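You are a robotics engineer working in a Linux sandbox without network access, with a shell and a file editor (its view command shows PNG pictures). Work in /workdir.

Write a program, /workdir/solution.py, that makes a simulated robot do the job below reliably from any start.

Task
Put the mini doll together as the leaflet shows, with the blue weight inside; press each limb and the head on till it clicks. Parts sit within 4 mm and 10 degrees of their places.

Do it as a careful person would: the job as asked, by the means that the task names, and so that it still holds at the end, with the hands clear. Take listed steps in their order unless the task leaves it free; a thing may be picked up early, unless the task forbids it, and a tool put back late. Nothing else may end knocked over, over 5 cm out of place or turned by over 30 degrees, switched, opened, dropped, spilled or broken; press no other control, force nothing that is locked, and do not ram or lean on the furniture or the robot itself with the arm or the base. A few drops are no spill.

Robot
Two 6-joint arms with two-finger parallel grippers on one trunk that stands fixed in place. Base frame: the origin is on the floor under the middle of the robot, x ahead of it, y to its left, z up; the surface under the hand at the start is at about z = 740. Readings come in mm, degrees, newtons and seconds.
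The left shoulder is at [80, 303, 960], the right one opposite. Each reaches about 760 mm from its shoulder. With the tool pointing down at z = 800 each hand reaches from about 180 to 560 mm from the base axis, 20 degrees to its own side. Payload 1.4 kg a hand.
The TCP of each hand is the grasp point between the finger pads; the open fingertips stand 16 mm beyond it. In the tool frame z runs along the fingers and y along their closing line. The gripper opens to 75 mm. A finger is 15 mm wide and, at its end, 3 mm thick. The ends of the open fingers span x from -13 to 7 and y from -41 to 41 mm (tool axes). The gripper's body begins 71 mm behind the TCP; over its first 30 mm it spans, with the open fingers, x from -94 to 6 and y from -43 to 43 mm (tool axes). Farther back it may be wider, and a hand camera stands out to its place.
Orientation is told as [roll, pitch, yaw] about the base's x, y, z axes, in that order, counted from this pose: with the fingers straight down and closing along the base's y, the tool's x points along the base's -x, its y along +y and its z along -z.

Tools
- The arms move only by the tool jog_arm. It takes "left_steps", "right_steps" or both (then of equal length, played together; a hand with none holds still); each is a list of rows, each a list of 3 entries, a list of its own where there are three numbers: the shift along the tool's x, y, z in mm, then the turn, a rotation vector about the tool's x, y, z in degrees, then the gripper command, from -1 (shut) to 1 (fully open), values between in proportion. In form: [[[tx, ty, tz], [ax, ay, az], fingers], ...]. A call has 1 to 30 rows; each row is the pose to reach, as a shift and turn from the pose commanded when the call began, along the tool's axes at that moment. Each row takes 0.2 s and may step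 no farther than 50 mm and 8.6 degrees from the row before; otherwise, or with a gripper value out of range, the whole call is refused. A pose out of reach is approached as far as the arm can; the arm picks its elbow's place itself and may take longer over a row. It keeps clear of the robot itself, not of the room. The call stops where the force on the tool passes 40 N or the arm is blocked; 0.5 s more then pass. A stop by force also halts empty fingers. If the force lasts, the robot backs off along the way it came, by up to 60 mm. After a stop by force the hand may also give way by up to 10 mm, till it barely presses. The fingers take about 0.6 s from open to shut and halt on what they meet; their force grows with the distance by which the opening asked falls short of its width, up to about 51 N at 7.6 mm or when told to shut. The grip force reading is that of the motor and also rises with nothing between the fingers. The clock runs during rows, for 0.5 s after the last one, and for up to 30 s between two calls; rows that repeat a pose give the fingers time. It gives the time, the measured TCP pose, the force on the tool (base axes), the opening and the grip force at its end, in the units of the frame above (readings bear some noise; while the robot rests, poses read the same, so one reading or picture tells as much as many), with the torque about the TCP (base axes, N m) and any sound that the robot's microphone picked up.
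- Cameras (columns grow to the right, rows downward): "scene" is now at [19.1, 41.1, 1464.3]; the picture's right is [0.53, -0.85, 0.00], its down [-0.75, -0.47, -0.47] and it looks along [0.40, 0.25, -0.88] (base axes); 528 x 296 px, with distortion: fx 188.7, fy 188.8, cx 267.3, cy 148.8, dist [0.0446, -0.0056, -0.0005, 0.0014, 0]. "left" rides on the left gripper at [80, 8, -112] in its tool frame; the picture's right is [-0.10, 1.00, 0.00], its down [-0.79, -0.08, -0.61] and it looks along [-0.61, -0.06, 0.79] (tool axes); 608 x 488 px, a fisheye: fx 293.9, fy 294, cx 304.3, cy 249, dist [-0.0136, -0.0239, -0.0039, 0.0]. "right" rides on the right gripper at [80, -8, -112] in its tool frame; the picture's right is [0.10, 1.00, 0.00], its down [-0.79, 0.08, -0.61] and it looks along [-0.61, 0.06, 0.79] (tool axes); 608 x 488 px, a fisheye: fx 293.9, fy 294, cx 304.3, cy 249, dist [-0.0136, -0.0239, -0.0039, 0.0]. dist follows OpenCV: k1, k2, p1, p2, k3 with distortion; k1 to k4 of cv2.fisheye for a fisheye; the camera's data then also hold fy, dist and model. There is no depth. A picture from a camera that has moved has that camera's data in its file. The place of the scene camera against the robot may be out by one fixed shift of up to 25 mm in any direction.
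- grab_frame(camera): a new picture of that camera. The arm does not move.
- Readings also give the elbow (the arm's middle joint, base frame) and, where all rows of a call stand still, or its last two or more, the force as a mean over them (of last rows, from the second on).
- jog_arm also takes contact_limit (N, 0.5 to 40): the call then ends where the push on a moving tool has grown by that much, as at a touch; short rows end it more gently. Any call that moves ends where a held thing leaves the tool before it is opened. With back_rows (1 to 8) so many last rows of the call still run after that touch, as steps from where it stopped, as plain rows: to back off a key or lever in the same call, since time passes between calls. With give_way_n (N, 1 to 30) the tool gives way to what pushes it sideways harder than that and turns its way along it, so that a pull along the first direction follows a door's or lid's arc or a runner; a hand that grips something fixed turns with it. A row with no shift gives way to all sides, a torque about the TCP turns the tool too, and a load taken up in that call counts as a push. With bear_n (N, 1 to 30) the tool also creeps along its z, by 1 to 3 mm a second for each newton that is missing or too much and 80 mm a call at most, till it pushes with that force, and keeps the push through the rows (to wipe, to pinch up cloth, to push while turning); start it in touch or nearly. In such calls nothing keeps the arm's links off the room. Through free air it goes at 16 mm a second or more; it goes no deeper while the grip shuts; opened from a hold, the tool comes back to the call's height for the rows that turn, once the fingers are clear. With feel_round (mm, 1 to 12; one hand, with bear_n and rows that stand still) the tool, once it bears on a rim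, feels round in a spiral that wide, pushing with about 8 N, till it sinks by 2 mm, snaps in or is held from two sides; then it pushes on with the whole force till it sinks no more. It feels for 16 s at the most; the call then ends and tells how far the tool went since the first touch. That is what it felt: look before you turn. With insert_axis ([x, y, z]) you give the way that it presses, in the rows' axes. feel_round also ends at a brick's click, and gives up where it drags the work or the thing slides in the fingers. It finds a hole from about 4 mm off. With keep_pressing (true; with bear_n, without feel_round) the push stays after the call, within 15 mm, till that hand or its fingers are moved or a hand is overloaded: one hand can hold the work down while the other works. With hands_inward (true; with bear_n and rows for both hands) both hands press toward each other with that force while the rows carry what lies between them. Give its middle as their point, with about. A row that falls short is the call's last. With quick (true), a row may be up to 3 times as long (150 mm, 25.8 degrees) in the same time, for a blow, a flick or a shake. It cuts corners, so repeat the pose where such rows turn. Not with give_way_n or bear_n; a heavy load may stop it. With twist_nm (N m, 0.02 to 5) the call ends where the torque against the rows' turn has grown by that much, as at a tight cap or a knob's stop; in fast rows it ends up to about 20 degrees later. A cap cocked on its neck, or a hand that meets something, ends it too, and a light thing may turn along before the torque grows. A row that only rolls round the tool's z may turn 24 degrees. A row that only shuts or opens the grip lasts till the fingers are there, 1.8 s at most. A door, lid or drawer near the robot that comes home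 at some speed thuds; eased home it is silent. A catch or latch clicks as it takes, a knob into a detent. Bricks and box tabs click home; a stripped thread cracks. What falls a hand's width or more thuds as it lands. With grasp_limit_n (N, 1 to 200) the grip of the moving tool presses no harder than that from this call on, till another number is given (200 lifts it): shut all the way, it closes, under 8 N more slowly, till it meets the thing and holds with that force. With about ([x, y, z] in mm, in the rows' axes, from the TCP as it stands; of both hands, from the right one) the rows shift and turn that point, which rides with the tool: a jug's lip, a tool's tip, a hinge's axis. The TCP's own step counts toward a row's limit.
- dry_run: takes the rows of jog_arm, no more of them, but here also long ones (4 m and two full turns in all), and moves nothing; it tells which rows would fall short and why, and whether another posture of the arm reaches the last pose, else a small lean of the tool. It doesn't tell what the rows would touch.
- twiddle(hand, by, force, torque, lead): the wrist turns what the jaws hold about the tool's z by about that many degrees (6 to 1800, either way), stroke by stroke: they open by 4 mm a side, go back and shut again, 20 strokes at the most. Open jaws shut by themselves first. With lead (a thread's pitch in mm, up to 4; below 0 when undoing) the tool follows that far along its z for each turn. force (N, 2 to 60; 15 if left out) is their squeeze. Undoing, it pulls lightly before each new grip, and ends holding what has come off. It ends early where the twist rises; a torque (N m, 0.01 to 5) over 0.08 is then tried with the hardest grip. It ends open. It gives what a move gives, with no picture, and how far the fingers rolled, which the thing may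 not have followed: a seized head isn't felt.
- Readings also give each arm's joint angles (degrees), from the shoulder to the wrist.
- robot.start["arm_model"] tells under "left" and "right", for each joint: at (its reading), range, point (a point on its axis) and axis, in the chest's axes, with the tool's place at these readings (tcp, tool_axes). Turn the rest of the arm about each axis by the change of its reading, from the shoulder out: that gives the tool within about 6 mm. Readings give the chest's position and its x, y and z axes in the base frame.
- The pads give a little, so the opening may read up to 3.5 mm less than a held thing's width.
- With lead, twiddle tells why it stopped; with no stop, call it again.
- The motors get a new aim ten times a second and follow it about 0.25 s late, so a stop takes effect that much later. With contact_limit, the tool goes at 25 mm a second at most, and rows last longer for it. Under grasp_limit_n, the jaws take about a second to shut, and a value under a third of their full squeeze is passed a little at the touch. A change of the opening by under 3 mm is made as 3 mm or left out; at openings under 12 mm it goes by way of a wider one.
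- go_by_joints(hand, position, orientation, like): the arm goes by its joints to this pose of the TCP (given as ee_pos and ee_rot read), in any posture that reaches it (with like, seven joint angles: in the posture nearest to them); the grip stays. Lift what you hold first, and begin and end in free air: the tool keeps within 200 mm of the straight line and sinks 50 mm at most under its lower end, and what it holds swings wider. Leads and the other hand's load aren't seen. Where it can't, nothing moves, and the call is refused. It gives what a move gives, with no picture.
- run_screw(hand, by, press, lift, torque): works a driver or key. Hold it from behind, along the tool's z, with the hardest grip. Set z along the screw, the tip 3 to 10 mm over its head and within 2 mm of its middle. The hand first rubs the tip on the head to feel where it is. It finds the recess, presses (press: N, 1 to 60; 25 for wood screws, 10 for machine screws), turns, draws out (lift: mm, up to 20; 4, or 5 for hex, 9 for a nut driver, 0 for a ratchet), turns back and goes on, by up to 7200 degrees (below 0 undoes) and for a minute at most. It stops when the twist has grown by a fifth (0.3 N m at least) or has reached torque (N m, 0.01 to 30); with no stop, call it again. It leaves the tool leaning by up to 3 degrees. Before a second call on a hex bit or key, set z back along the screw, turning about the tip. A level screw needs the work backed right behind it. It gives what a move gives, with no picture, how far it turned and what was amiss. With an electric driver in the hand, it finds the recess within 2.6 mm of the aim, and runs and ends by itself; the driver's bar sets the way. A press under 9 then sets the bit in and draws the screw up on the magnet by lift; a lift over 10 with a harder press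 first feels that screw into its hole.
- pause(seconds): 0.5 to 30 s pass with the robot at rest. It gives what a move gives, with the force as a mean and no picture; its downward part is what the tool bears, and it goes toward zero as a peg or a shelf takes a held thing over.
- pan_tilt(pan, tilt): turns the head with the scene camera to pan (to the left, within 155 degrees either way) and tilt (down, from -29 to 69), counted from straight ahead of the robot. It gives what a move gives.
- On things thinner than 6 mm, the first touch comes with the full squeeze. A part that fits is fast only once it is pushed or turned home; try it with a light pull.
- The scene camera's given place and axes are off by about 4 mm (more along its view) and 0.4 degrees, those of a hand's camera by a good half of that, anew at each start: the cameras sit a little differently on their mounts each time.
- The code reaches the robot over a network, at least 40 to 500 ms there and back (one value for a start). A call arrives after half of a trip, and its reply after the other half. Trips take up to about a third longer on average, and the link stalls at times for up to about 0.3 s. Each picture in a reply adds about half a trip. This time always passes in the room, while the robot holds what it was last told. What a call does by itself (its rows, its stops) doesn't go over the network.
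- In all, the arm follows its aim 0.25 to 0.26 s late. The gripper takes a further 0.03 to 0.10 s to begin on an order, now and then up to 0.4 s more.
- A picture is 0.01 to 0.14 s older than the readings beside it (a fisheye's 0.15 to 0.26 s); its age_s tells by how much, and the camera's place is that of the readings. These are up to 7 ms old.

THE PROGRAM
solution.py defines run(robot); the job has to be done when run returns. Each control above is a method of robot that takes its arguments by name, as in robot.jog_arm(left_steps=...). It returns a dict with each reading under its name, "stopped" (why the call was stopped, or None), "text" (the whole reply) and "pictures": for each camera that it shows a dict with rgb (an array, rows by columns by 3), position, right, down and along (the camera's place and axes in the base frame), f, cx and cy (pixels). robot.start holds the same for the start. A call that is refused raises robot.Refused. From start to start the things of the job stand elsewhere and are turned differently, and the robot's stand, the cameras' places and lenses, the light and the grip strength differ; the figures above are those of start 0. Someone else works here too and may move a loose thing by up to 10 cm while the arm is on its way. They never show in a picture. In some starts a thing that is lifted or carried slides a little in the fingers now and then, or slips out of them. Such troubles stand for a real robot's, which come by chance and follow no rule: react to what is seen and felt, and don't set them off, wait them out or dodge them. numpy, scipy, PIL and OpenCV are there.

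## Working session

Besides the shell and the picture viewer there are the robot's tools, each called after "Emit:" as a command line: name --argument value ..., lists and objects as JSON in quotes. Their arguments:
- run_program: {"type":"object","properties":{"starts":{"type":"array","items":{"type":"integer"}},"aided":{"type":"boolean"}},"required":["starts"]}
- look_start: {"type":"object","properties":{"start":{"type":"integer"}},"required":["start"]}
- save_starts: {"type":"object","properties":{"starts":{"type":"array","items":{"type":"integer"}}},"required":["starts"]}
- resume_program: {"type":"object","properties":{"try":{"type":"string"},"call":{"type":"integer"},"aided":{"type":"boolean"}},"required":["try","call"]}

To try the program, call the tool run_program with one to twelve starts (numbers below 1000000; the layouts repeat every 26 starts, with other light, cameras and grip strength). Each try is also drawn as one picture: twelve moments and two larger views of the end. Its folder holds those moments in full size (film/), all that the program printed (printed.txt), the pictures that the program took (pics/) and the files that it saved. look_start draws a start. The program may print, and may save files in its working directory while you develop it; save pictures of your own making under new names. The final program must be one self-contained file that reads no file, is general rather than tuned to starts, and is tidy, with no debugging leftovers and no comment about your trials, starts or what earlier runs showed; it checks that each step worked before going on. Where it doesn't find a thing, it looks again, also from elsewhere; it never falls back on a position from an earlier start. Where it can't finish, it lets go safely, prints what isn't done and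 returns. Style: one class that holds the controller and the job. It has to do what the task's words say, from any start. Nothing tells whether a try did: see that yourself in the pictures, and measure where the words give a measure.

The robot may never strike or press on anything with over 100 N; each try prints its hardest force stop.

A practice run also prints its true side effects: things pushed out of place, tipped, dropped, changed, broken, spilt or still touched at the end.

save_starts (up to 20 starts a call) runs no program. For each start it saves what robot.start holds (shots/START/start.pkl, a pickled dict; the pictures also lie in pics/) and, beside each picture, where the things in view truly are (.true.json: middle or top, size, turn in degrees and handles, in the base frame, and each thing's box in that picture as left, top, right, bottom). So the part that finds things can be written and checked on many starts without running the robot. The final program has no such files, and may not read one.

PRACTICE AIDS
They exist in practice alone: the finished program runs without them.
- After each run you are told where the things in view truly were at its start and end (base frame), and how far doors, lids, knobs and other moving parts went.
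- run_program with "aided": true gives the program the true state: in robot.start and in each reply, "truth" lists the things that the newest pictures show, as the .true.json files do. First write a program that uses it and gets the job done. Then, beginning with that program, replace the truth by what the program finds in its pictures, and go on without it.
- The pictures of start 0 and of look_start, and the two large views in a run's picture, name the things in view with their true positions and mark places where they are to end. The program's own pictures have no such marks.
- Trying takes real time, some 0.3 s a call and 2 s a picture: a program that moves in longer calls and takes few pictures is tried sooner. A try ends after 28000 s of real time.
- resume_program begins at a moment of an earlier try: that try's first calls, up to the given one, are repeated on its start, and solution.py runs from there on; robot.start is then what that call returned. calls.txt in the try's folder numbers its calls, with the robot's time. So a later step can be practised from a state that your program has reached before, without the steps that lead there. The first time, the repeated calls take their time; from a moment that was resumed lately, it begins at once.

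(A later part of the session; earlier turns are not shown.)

View /workdir/tmp/a.png

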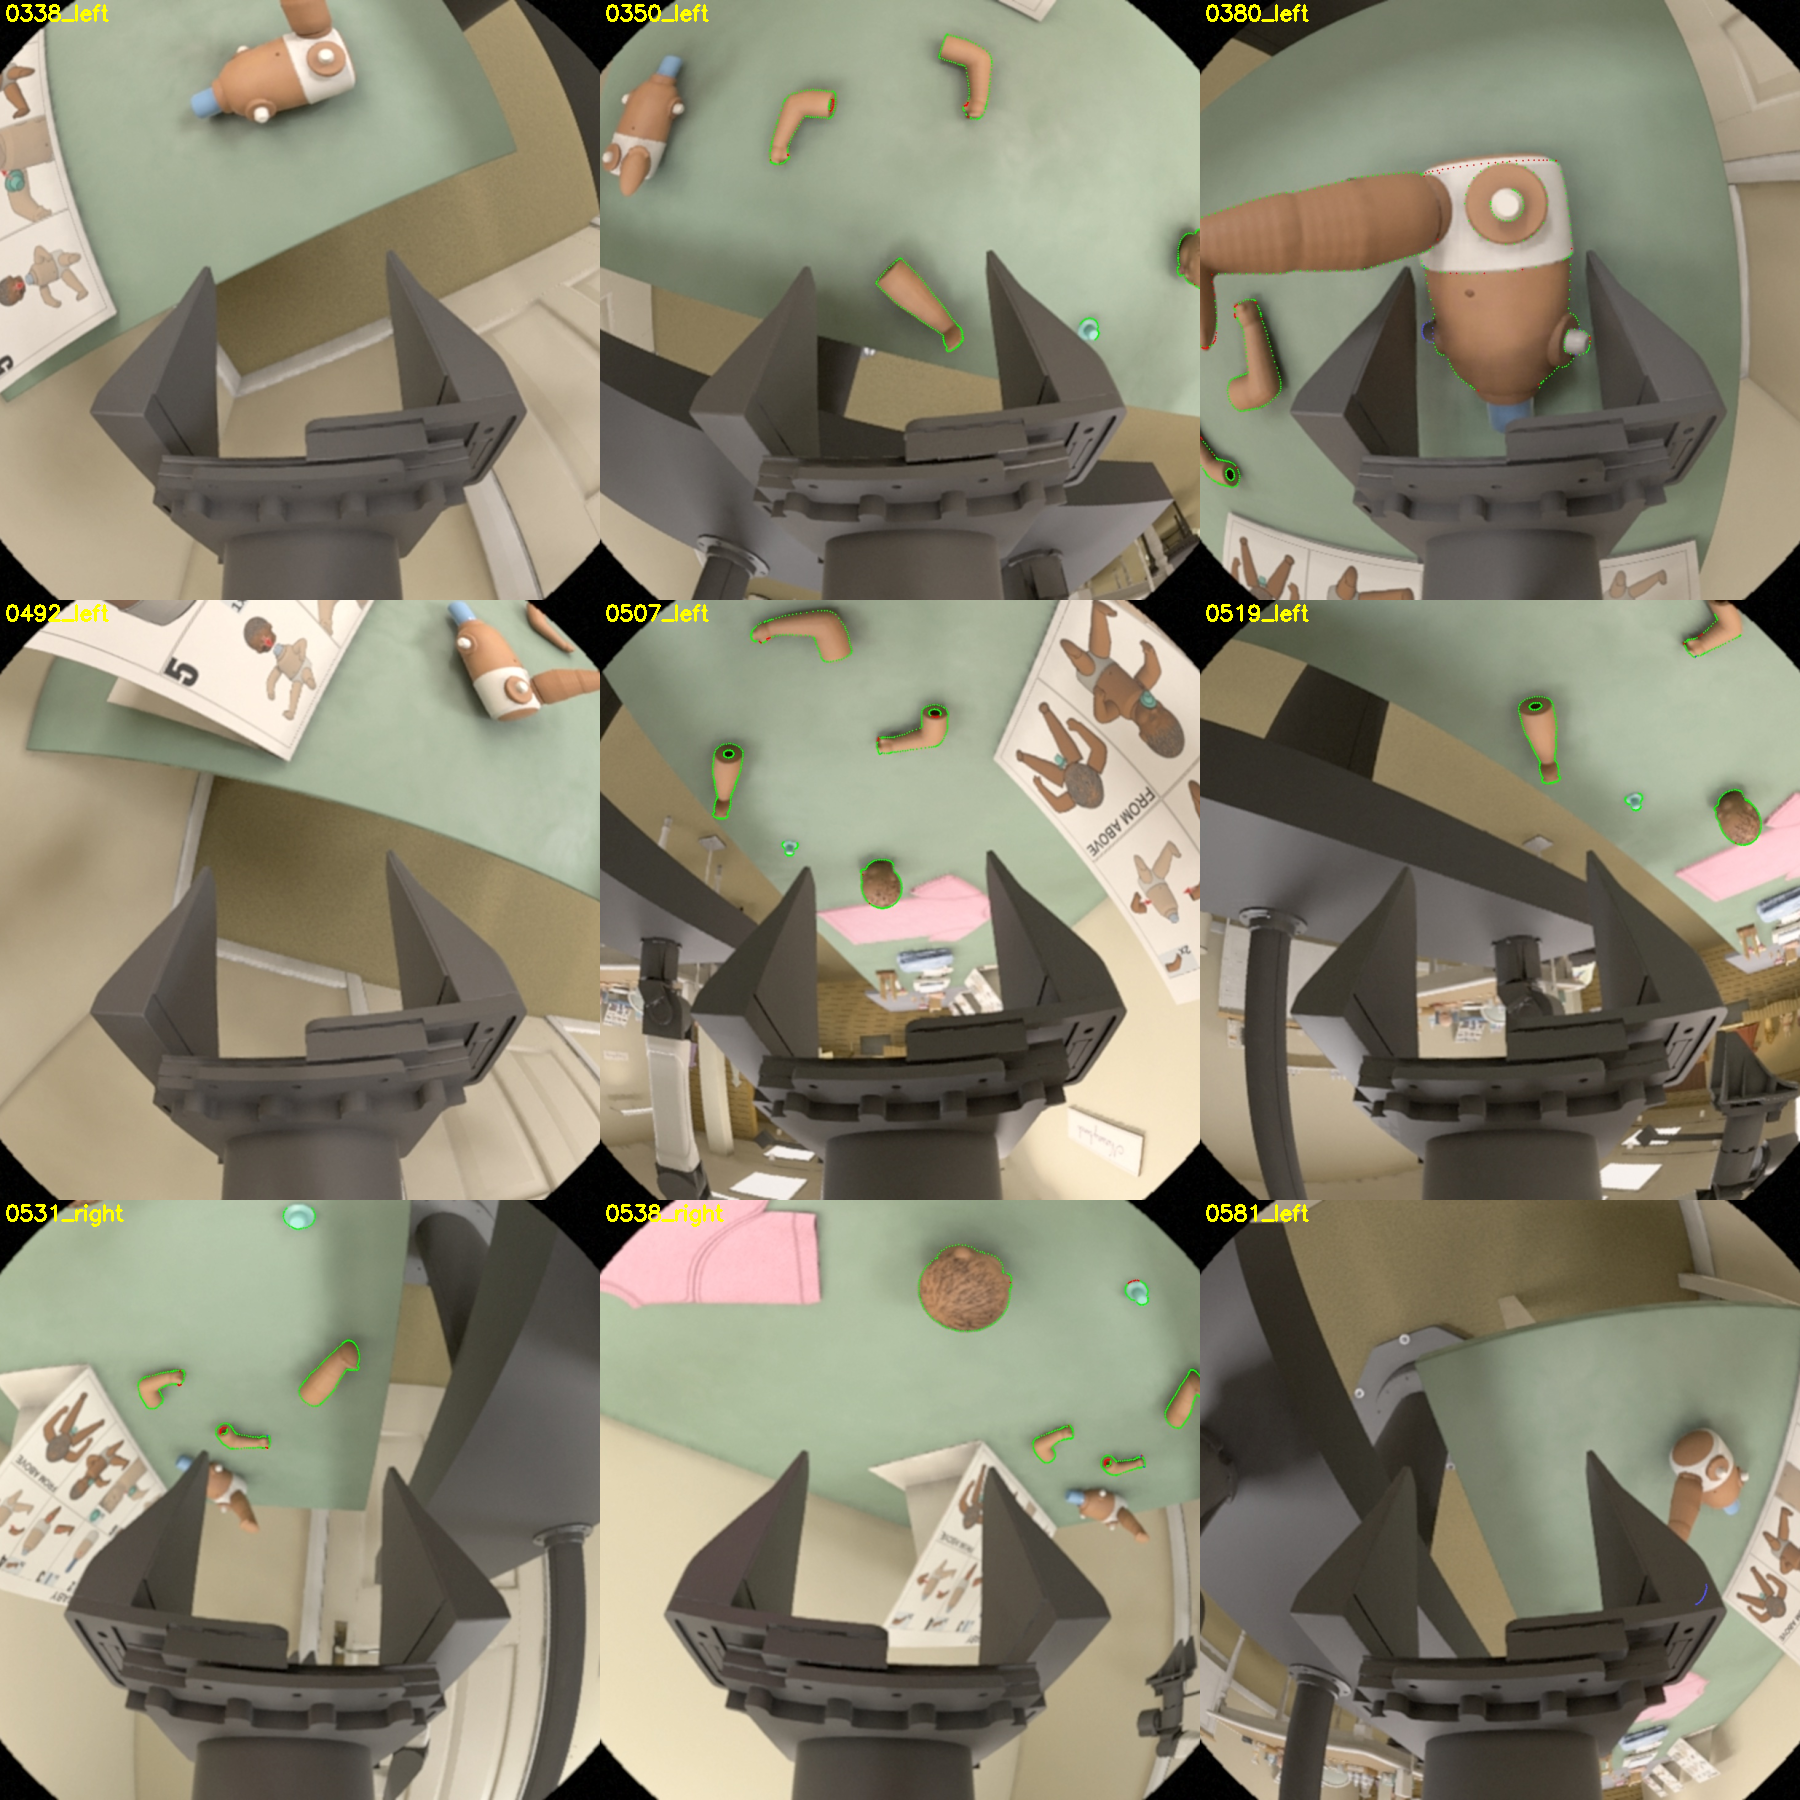

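```bash
cd /workdir; ls; wc -l src/*.py; cat src/a_*.py src/b_*.py
```

```text
build.sh
dbg
dev
old
pics
resume.sh
runs
shots
solution.py
src
start0
tmp
   219 src/a_geometry.py
   204 src/b_models.py
   300 src/c_vision.py
   167 src/d_plan.py
    37 src/e12.py
    74 src/e9.py
   501 src/k_core.py
   197 src/l_room.py
   240 src/m_plan.py
   247 src/n_skills.py
    80 src/o_run.py
   120 src/x_dev.py
    30 src/x_e.py
     3 src/z_blob.py
  2419 total
"""Puts the mini doll together: weight, legs, arms, head and soother.

Millimetres, degrees and newtons throughout. A pose is a 4 x 4 matrix, a twist
is a shift followed by a rotation vector.
"""
from types import SimpleNamespace

import cv2
import numpy as np
from scipy import ndimage
from scipy.interpolate import PchipInterpolator
from scipy.spatial import ConvexHull

RAD = np.pi / 180
TABLE = 740.0
UP = np.array([0.0, 0.0, 1.0])


class Record(SimpleNamespace):
    """Plain data that equals only itself."""
    __eq__, __ne__, __hash__ = object.__eq__, object.__ne__, object.__hash__


# ------------------------------------------------------------------ geometry

def norm(v):
    return np.linalg.norm(v, axis=-1)


def unit(v):
    return np.asarray(v, float) / (norm(v)[..., None] + 1e-12)


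def wrap(angle):
    return (angle + 180) % 360 - 180


def azimuth(v):
    return np.arctan2(v[..., 1], v[..., 0]) / RAD


def turn(axis, angle):
    """Pose(s) of a rotation about the x (0), y (1) or z (2) axis."""
    angle = np.asarray(angle, float) * RAD
    i, j = (axis + 1) % 3, (axis + 2) % 3
    m = np.zeros(angle.shape + (4, 4))
    m[..., axis, axis] = m[..., 3, 3] = 1
    m[..., i, i] = m[..., j, j] = np.cos(angle)
    m[..., j, i] = np.sin(angle)
    m[..., i, j] = -np.sin(angle)
    return m


def shift(*p):
    """Pose(s) of a shift, given as one vector or as x, y, z."""
    p = np.asarray(p[0], float) if len(p) == 1 else np.stack(np.broadcast_arrays(*p), -1)
    m = np.zeros(p.shape[:-1] + (4, 4)) + np.eye(4)
    m[..., :3, 3] = p
    return m


def raised(m, height):
    return shift(0, 0, height) @ m


def inverse(m):
    return np.linalg.inv(m)


def apply(m, p):
    return np.asarray(p, float) @ np.swapaxes(m[..., :3, :3], -1, -2) + (
        m[..., None, :3, 3] if np.ndim(p) > 1 else m[..., :3, 3])


def moved_balls(m, balls):
    """Balls, as rows of x, y, z and radius, at the pose(s) m."""
    centres = apply(m, balls[..., :3])
    return np.concatenate([centres, np.broadcast_to(balls[..., 3:], centres.shape[:-1] + (1,))], -1)


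def pose_of(twist):
    m = shift(twist[:3])
    m[:3, :3] = cv2.Rodrigues(np.asarray(twist[3:], float) * RAD)[0]
    return m


def twist_of(m):
    return np.r_[m[:3, 3], cv2.Rodrigues(m[:3, :3].copy())[0].ravel() / RAD]


def about(centre, twist):
    """Pose that shifts a point and turns about it."""
    return shift(centre) @ pose_of(twist) @ shift(-np.asarray(centre))


def twist_about(centre, m):
    return twist_of(shift(-np.asarray(centre)) @ m @ shift(centre))


def adjoint(m):
    """Takes twists from the frame m to the frame in which m is given."""
    a = np.zeros((6, 6))
    a[:3, :3] = a[3:, 3:] = m[:3, :3]
    a[:3, 3:] = np.cross(m[:3, 3], m[:3, :3].T).T * RAD
    return a


def between(a, b, n):
    """n poses on the straight way from a to b, ending at b."""
    step = twist_of(inverse(a) @ b)
    return np.array([a @ pose_of(step * k / n) for k in range(1, n + 1)])


# ------------------------------------------------------------------ the arms

SIDE = {"left": 1, "right": -1}
OTHER = {"left": "right", "right": "left"}
DOWN = np.diag([-1.0, 1.0, -1.0, 1.0])
JOINT_LOW = np.array([-148, -88, 33, -88, 2, -118.0])
JOINT_HIGH = np.array([173, 118, 175, 88, 178, 118.0])
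STIFFNESS = np.array([80, 80, 80, 10, 10, 10.0]) * RAD     # N m per degree
DEAD_BAND = np.array([0.25, 0.5, 0.45, 0.35, 0.42, 0.33])     # lag of a joint by friction
WRIST_TO_TCP = np.array([44, 0, 166.3])
LEVER = np.array([4.19, 0, -0.3])     # the readings make up by so many mm for a degree of error in the wrist's pitch
OPEN = 75.0
FINGERS, HAND = 44, 69                                     # so many balls cover the fingers, and the whole hand
STAND = np.array([[-300, -428, 800], [165, 428, 872.0]])   # the plate that carries the arms


def tool_pose(point, tilt, heading):
    """Fingers down, tilted towards the heading, closing level across it."""
    return shift(point) @ turn(2, heading) @ turn(1, -np.asarray(tilt)) @ DOWN


def links(hand, q):
    """Frames of the six joints and of the tool."""
    s, q = SIDE[hand], np.moveaxis(np.asarray(q, float), -1, 0)
    frames = [shift(60, 300 * s, 960) @ turn(2, -s * q[0])]
    for step in (shift(20, 0, 0) @ turn(1, q[1]), shift(0, 0, 264) @ turn(1, q[2] - 90),
                 shift(245, 0, 60) @ turn(1, q[3] - 90),
                 shift(0, 0, -74) @ turn(0, s * (q[4] - 90)), turn(2, s * q[5]),
                 DOWN @ shift(WRIST_TO_TCP)):
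        frames.append(frames[-1] @ step)
    return frames


def forward(hand, q):
    return links(hand, q)[-1]


def joint_twists(hand, q):
    """Twist about the base's origin of a degree of each joint, as columns."""
    s = SIDE[hand]
    frames = links(hand, q)
    axes = np.array([f[:3, i] * sign for f, i, sign in
                     zip(frames, (2, 1, 1, 1, 0, 2), (-s, 1, 1, 1, s, s))])
    points = np.array([f[:3, 3] for f in frames[:6]])
    return np.hstack([np.cross(points, axes) * RAD, axes]).T


def backward(hand, tool):
    """Joint angles for the tool pose(s); out of reach, the elbow comes out below its limit."""
    s = SIDE[hand]
    wrist = apply(tool, -WRIST_TO_TCP) - [60, 300 * s, 960]
    swing = azimuth(wrist)
    r = turn(2, -swing) @ tool @ DOWN
    pitch = np.arctan2(r[..., 0, 2], r[..., 2, 2])
    x = np.hypot(wrist[..., 0], wrist[..., 1]) + 74 * np.sin(pitch) - 20
    z = wrist[..., 2] + 74 * np.cos(pitch)
    upper, lower = 264, np.hypot(245, 60)
    bend = np.arccos(np.clip((x * x + z * z - upper ** 2 - lower ** 2) / (2 * upper * lower), -1, 1))
    q2 = (np.arctan2(x, z) - np.arctan2(lower * np.sin(bend), upper + lower * np.cos(bend))) / RAD
    q3 = (bend + np.arctan2(60, 245)) / RAD
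    return np.stack([-s * swing, q2, q3, wrap(pitch / RAD - q2 - q3 + 180),
                     90 - s * np.arcsin(np.clip(r[..., 1, 2], -1, 1)) / RAD,
                     s * np.arctan2(r[..., 1, 0], r[..., 1, 1]) / RAD], -1)


def joint_drift(hand, q, way):
    """Change of the joints that would shift the tool by way, if all stayed linear."""
    q = np.clip(q, (-170, -90, 24, -120, 15, -170), (175, 130, 180, 120, 165, 170))
    return 100 * (backward(hand, shift(way / 100) @ forward(hand, q)) - q)


def joint_margin(q):
    return np.minimum(q - JOINT_LOW, JOINT_HIGH - q).min(-1)


def hand_balls(opening):
    """Balls (x, y, z, radius) in the tool frame that cover the hand; the fingers come first."""
    finger = [(4, 1.5, 12.5, 3.6), (3, 2, 7, 4.2), (-2, 2, 7, 4.2), (2.5, 2.5, 0, 4.8), (-6, 2.5, 0, 5.5),
              (2, 3, -9, 5.5), (-6, 3, -9, 6), (-14, 3, -9, 6), (1, 4.5, -20, 7), (-11, 4.5, -20, 7.5),
              (-22, 4, -20, 7), (-1, 7, -33, 9), (-17, 7, -33, 10), (-33, 6, -33, 9), (-3, 11, -50, 12),
              (-24, 11, -50, 13), (-46, 9, -48, 11), (-66, 9, -56, 10), (-86, 9, -62, 10),
              (-4, 11, -65, 11), (-26, 11, -65, 12), (-48, 11, -65, 12)]
    balls = [(x, s * (y + opening / 2), z, r) for s in (1, -1) for x, y, z, r in finger]
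    balls += [(x, y, -80, 16) for x in (-8, -32, -56, -80) for y in (-32, -11, 11, 32)]
    balls += [(-44, 0, z, 33) for z in (-105, -135, -165)] + [(-85, 0, -103, 24)]
    balls += [(83, 0, -116, 22), (58, 0, -122, 11), (38, 0, -124, 11), (16, 0, -126, 12), (-4, 0, -128, 12)]
    return np.array(balls, float)


def arm_balls(hand, q):
    """Balls that cover the upper arm and the forearm."""
    joints = np.stack([frame[..., :3, 3] for frame in links(hand, q)[1:5]], -2)
    blend = np.array([np.interp(np.r_[0:2.01:0.25, 3], range(4), row) for row in np.eye(4)]).T
    centres = blend @ joints
    return np.concatenate([centres, np.full(centres.shape[:-1] + (1,), 42.0)], -1)


def hand_hulls(opening):
    """Planes of the convex pieces of the hand that can hide things, in the tool frame."""
    pieces = [[(x, y, z) for x in (-94, 8) for y in (-50, 50) for z in (-57, -95)],
              [(x, y, z) for x in (-80, -12) for y in (-32, 32) for z in (-95, -230)],
              [(x, y, z) for x in (-20, 72) for y in (-10, 10) for z in (-115, -135)]]
    edge = [(8.5, 17.5, 4), (-2, 17.5, 4), (8.5, -10, 9), (8.5, -57, 25), (-68, -57, 22)]
    for s in (1, -1):
        pieces.append([(x, s * (opening / 2 + y), z) for x, z, thick in edge for y in (-1, thick)])
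    return [ConvexHull(p).equations for p in pieces]


# ------------------------------------------------------- shapes of the parts
# The torso, head, weight and soother stand on their origin, with x to the doll's
# front. A limb has its origin in the mouth of its socket, x away from the torso.

SKIN, WHITE, HAIR, BLUE, TEAL, HOLE, DULL = range(1, 8)
VOXEL = 0.7


def smooth(rows, n):
    k = np.arange(len(rows))
    return PchipInterpolator(k, np.asarray(rows, float))(np.linspace(0, k[-1], n * k[-1] + 1))


def loft(centres, u, v, n):
    """Closed grid of points through rings with these centres and half axes."""
    a = np.arange(n)[:, None] * 2 * np.pi / n
    grid = centres[:, None] + (1 + (np.pi / n) ** 2 / 3) * (np.cos(a) * u[:, None] + np.sin(a) * v[:, None])
    ends = [centres[i] + (grid[i] - centres[i]) * 0.01 for i in (0, -1)]
    return np.concatenate([ends[0][None], grid, ends[1][None]])


def lathe(rows, n):
    """Rings about z from rows of z, half x[, half y[, centre x]]."""
    rows = np.asarray(rows, float).T
    zero = 0 * rows[0]
    return loft(np.c_[rows[3] if len(rows) > 3 else zero, zero, rows[0]],
                np.c_[rows[1], zero, zero], np.c_[zero, rows[min(2, len(rows) - 1)], zero], n)


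def egg(centre, radii, n=20):
    a = np.linspace(0.12, np.pi - 0.12, n // 2 + 1)
    return lathe(np.c_[-np.cos(a), np.sin(a)], n) * radii + centre


def stud(seat, radius):
    """A flat boss with its white peg."""
    rows = [(-10, radius), (-5, radius), (-2.5, radius), (-0.6, radius), (0, radius - 0.6),
            (0, 4.62), (2.4, 4.6), (4.8, 4.6), (7.1, 3.3)]
    return apply(seat @ turn(1, 90), lathe(rows, 28)), [SKIN] * 6 + [WHITE] * 4


HIP = {s: shift(24.55, 15.8 * s, 14.8) @ turn(2, 22.25 * s) for s in (1, -1)}
SHOULDER = {s: shift(2.94, 28.15 * s, 67.9) @ turn(2, 76.64 * s) for s in (1, -1)}


def torso_shape():
    nappy = smooth([(2, 22.83, 25.82), (9.9, 24.13, 27.95), (17.9, 24.79, 28.53),
                    (26.8, 25.75, 29.13), (35.68, 24.98, 28.96)], 3)
    chest = smooth([(35.98, 24.73, 28.31), (44.7, 24.11, 28.04), (55.6, 23.45, 27.19),
                    (66.5, 22.52, 26.55), (74.5, 21.98, 24.87), (80.4, 21.29, 22.99),
                    (85.4, 18.1, 18.48), (88.4, 16.29, 16.03)], 3)
    neck = [(91.4, 13.73, 13.73), (94.3, 13.73, 13.73), (95.3, 12.22, 12.22), (95.3, 11.13, 11.13)]
    body = lathe(np.vstack([nappy, chest, neck]), 72)
    colours = [WHITE] * (len(nappy) + 1) + [SKIN] * (len(chest) + 3) + [HOLE]
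    return ([(body, colours)] + [stud(seat, 12.24) for seat in HIP.values()]
            + [stud(seat, 10.26) for seat in SHOULDER.values()])


def leg_shape():
    rows = smooth([(0, 13.50, 13.62, 0), (6.90, 13.74, 13.82, 0), (14.71, 13.92, 13.83, -0.11),
                   (23.56, 13.63, 13.64, -0.14), (32.41, 12.20, 12.36, -0.80), (41.27, 11.16, 11.18, -2.11),
                   (49.19, 10.59, 10.64, -3), (57, 9.27, 9.35, -3.87), (64.91, 8.02, 8.02, -4.92),
                   (72.84, 7.09, 7.32, -5.84)], 4)
    shank = apply(turn(1, 90) @ turn(2, 180), lathe(np.vstack([(0, 4.80, 4.80, 0), rows]), 40))
    return [(shank, [HOLE] + [SKIN] * (len(rows) + 1)),
            (egg((74.51, 0, 3.28), (6.06, 8.77, 16.96), 56), SKIN),
            (egg((75.12, 0, 15.89), (2.97, 8.42, 3.89), 28), SKIN)]


def arm_shape(side):
    rows = smooth([(0, 0, 0, 10.65, 10.68, 0), (7.25, 0, 0, 10.73, 10.82, 0),
                   (14.49, -0.09, 0.04, 10.97, 10.87, 2), (21.74, 0.67, 0.07, 10.52, 10.46, 12),
                   (29.2, 3.01, 0.11, 10.12, 9.94, 40), (29.61, 6.16, 0.24, 9.83, 9.68, 68),
                   (32.79, 18.63, 0.59, 8.42, 8.25, 78), (35.37, 27.95, 0.86, 7.46, 7.16, 80),
                   (36.46, 36.23, 1.29, 6.94, 6.67, 80), (36.36, 41.49, 1.44, 7.05, 8.04, 80)], 4)
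    rows = np.vstack([(0, 0, 0, 4.8, 4.8, 0), rows])
    bend, zero = rows[:, 5] * RAD, 0 * rows[:, 0]
    limb = loft(rows[:, :3], np.c_[-np.sin(bend), np.cos(bend), zero] * rows[:, 3:4],
                np.c_[zero, zero, rows[:, 4]], 36)
    pieces = [(limb, [HOLE] + [SKIN] * len(rows)),
              (egg((36.41, 41.98, 1.39), (7.03, 8.98, 7.89)), SKIN),
              (egg((36.15, 48.15, 1.68), (5.22, 2.28, 9.05)), SKIN),
              (egg((31.09, 44.75, 2.11), (3.77, 2.57, 5.21)), SKIN)]
    return [(grid * [1, -side, 1], colour) for grid, colour in pieces]


def head_shape():
    ball = egg((0, 0, 0), (1, 1, 1), 72)
    x, y, z = np.moveaxis(ball, 2, 0)
    bulge = -0.16 * x * z - 0.55 * z * (1 - z * z) - 0.08 * x * y * y + 0.6 * z * y * y
    skull = ball * ((29.93, 27.18, 30.61) + bulge[..., None]) + (1.12, 0, 36.43)
    pieces = [(lathe(np.c_[[0, 4, 8, 12, 17], np.linspace(17.72, 18.6, 5)], 48), SKIN), (skull, HAIR),
              (egg((9.14, 0, 22.37), (20.44, 22.37, 20.6), 48), SKIN),
              (egg((17.79, 0, 10.72), (6.76, 8.56, 8.96), 24), SKIN),
              (egg((28.52, 0, 27.36), (5.27, 4.53, 3.39), 16), SKIN),
              (egg((32.08, 0, 17.85), (2.96, 4.81, 2.63), 16), SKIN)]
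    for s in (1, -1):
        pieces += [(egg((16.36, 10.66 * s, 21.24), (11.3, 10.26, 11.69), 24), SKIN),
                   (egg((0, 27 * s, 29.83), (4.78, 3.17, 7.06), 24), SKIN)]
    return pieces


def weight_shape():
    return [(lathe([(0, 9.4)] + [(z, 10.35) for z in np.linspace(1, 79.9, 21)] + [(80.9, 9.4)], 36), BLUE)]


def soother_shape():
    rows = [(0, 9.9), (0.6, 10.5), (2.3, 10.5), (2.9, 9.9), (3.1, 5.8), (8, 5.8), (13.6, 5.7), (15, 4.3)]
    return [(lathe(rows, 48), [DULL] * 2 + [TEAL] * 7)]


def mesh_edges(grid, colours):
    """Per edge: middle, the normals and colours of its two faces, length, way across it."""
    beside = np.roll(grid, -1, 1)
    normal = unit(np.cross(beside[1:] - grid[:-1], grid[1:] - beside[:-1]))
    centre = (grid[1:] + grid[:-1] + beside[1:] + beside[:-1]) / 4
    normal *= np.sign(((centre - centre.mean((0, 1))) * normal).sum())
    along = [(grid[1:] + grid[:-1]) / 2, np.roll(normal, 1, 1), normal, colours, colours,
             norm(grid[1:] - grid[:-1]), centre - np.roll(centre, 1, 1)]
    around = [(grid + beside)[1:-1] / 2, normal[:-1], normal[1:], colours[:-1], colours[1:],
              norm(beside - grid)[1:-1], centre[1:] - centre[:-1]]
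    return [np.concatenate([x.reshape(-1, *x.shape[2:]) for x in pair]) for pair in zip(along, around)]


def fill_voxels(model, grid, colours):
    points, labels = [], []
    closed = np.concatenate([grid, grid[:, :1]], 1)
    for a, b, colour in zip(closed, closed[1:], colours[:, 0]):
        band = np.linspace(a, b, int(norm(b - a).max() / VOXEL * 2) + 2)
        steps = int(norm(np.diff(band, axis=1)).max() / VOXEL * 2) + 2
        points.append(np.linspace(band[:, :-1], band[:, 1:], steps).reshape(-1, 3))
        labels.append(np.full(len(points[-1]), colour))
    index = ((np.concatenate(points) - model.corner) / VOXEL).astype(int)
    low, high = index.min(0) - 1, index.max(0) + 2
    piece = np.zeros(high - low, np.uint8)
    piece[tuple((index - low).T)] = np.concatenate(labels)
    piece[ndimage.binary_fill_holes(piece > 0) & (piece == 0)] = np.bincount(colours.ravel()).argmax()
    room = model.voxels[tuple(map(slice, low, high))]
    room[room == 0] = piece[room == 0]


def build_model(pieces, balls):
    """Edges for the outline, voxels for what a part hides, balls for keeping clear of it."""
    pieces = [(grid, np.broadcast_to(np.reshape(colour, (-1, 1)), (len(grid) - 1, grid.shape[1])))
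              for grid, colour in pieces]
    columns = [np.concatenate(c) for c in zip(*[mesh_edges(*piece) for piece in pieces])]
    model = Record(**dict(zip(("point", "normal1", "normal2", "colour1", "colour2", "length", "across"), columns)))
    low, high = model.point.min(0), model.point.max(0)
    model.middle, model.corner = (low + high) / 2, low - 3
    model.radius = norm(model.point - model.middle).max() + 1
    model.voxels = np.zeros(np.ceil((high - low + 6) / VOXEL).astype(int), np.uint8)
    for piece in pieces:
        fill_voxels(model, *piece)
    model.balls = np.array(balls, float)
    solid = model.voxels > 0
    shell = np.random.default_rng(0).permutation(np.argwhere(solid & ~ndimage.binary_erosion(solid)))[:3500]
    model.cloud, model.cloud_colour = model.corner + VOXEL * (shell + 0.5), model.voxels[tuple(shell.T)]
    model.cloud_normal = -unit(np.stack(np.gradient(ndimage.gaussian_filter(solid * 1.0, 1.5)), -1)[tuple(shell.T)])
    model.hull = model.point[ConvexHull(model.point).vertices]
    model.colour = {BLUE: BLUE, TEAL: TEAL}.get(model.colour1[-1], SKIN)
    return model


def build_models():
    pegs = [(*apply(seat, (2, 0, 0)), 6) for seat in (*HIP.values(), *SHOULDER.values())]
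    models = {
        "torso": build_model(torso_shape(), [(0, y, z, r) for y in (-4, 4) for z, r in
                                             ((14, 25), (30, 26), (50, 24), (68, 22))] + [(0, 0, 85, 16)] + pegs),
        "leg": build_model(leg_shape(), [(6, 0, 0, 14), (21, 0, 0, 14), (36, 0, -1, 12), (49, 0, -3, 11),
                                         (61, 0, -4, 9), (73, 0, -4, 9), (74, 0, 11, 9)]),
        "head": build_model(head_shape(), [(1, 0, 36, 31), (0, 0, 8, 19), (16, 0, 20, 19)]),
        "weight": build_model(weight_shape(), [(0, 0, z, 11.5) for z in np.linspace(7, 74, 6)]),
        "soother": build_model(soother_shape(), [(0, 0, 2, 10), (0, 0, 10, 5.5)])}
    head = models["head"]
    head.cloud_colour[head.cloud @ [-0.62, 0, 0.78] < 24] = SKIN
    for name, s in SIDE.items():
        models[name + " arm"] = build_model(arm_shape(s), [
            (5, 0, 0, 11), (16, 0, 0, 11), (28, -3 * s, 0, 10.5), (32, -16 * s, 0, 9),
            (35, -29 * s, 1, 8), (36, -42 * s, 1, 9)])
    for kind, model in models.items():
        model.up = REST[kind][2, :3]
    return models


ROUND = ("weight", "soother")
REST = {"torso": np.eye(4), "head": np.eye(4), "weight": np.eye(4), "soother": np.eye(4), "leg": shift(0, 0, 13.6),
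        **{name + " arm": shift(0, 0, 12.4) @ turn(1, 3.5) @ turn(0, 3.4 * s) for name, s in SIDE.items()}}


def ways_to_lie(kind, model, any_way):
    """Poses on a floor at z = 0, turned all round: as the part usually lies, or in any way."""
    if not any_way:
        return turn(2, np.arange(0, 360, 360 if kind in ROUND else 10)) @ REST[kind]
    if kind in ROUND:
        tilted = turn(1, [0, 90] if kind == "weight" else [0, 113, 180])
    elif kind[-3:] in ("leg", "arm"):
        tilted = np.vstack([turn(0, np.arange(0, 360, 30)), turn(1, [-90])])
    else:
        tilted = np.array([turn(1, tilt) @ turn(2, spin) for tilt in (0, 45, 90, 135, 180)
                           for spin in range(0, 360, 30 if tilt % 180 else 360)])
    tilted = shift(0, 0, -apply(tilted, model.hull)[..., 2].min(1)) @ tilted
    return (turn(2, np.arange(0, 360, 15))[:, None] @ tilted).reshape(-1, 4, 4)
```

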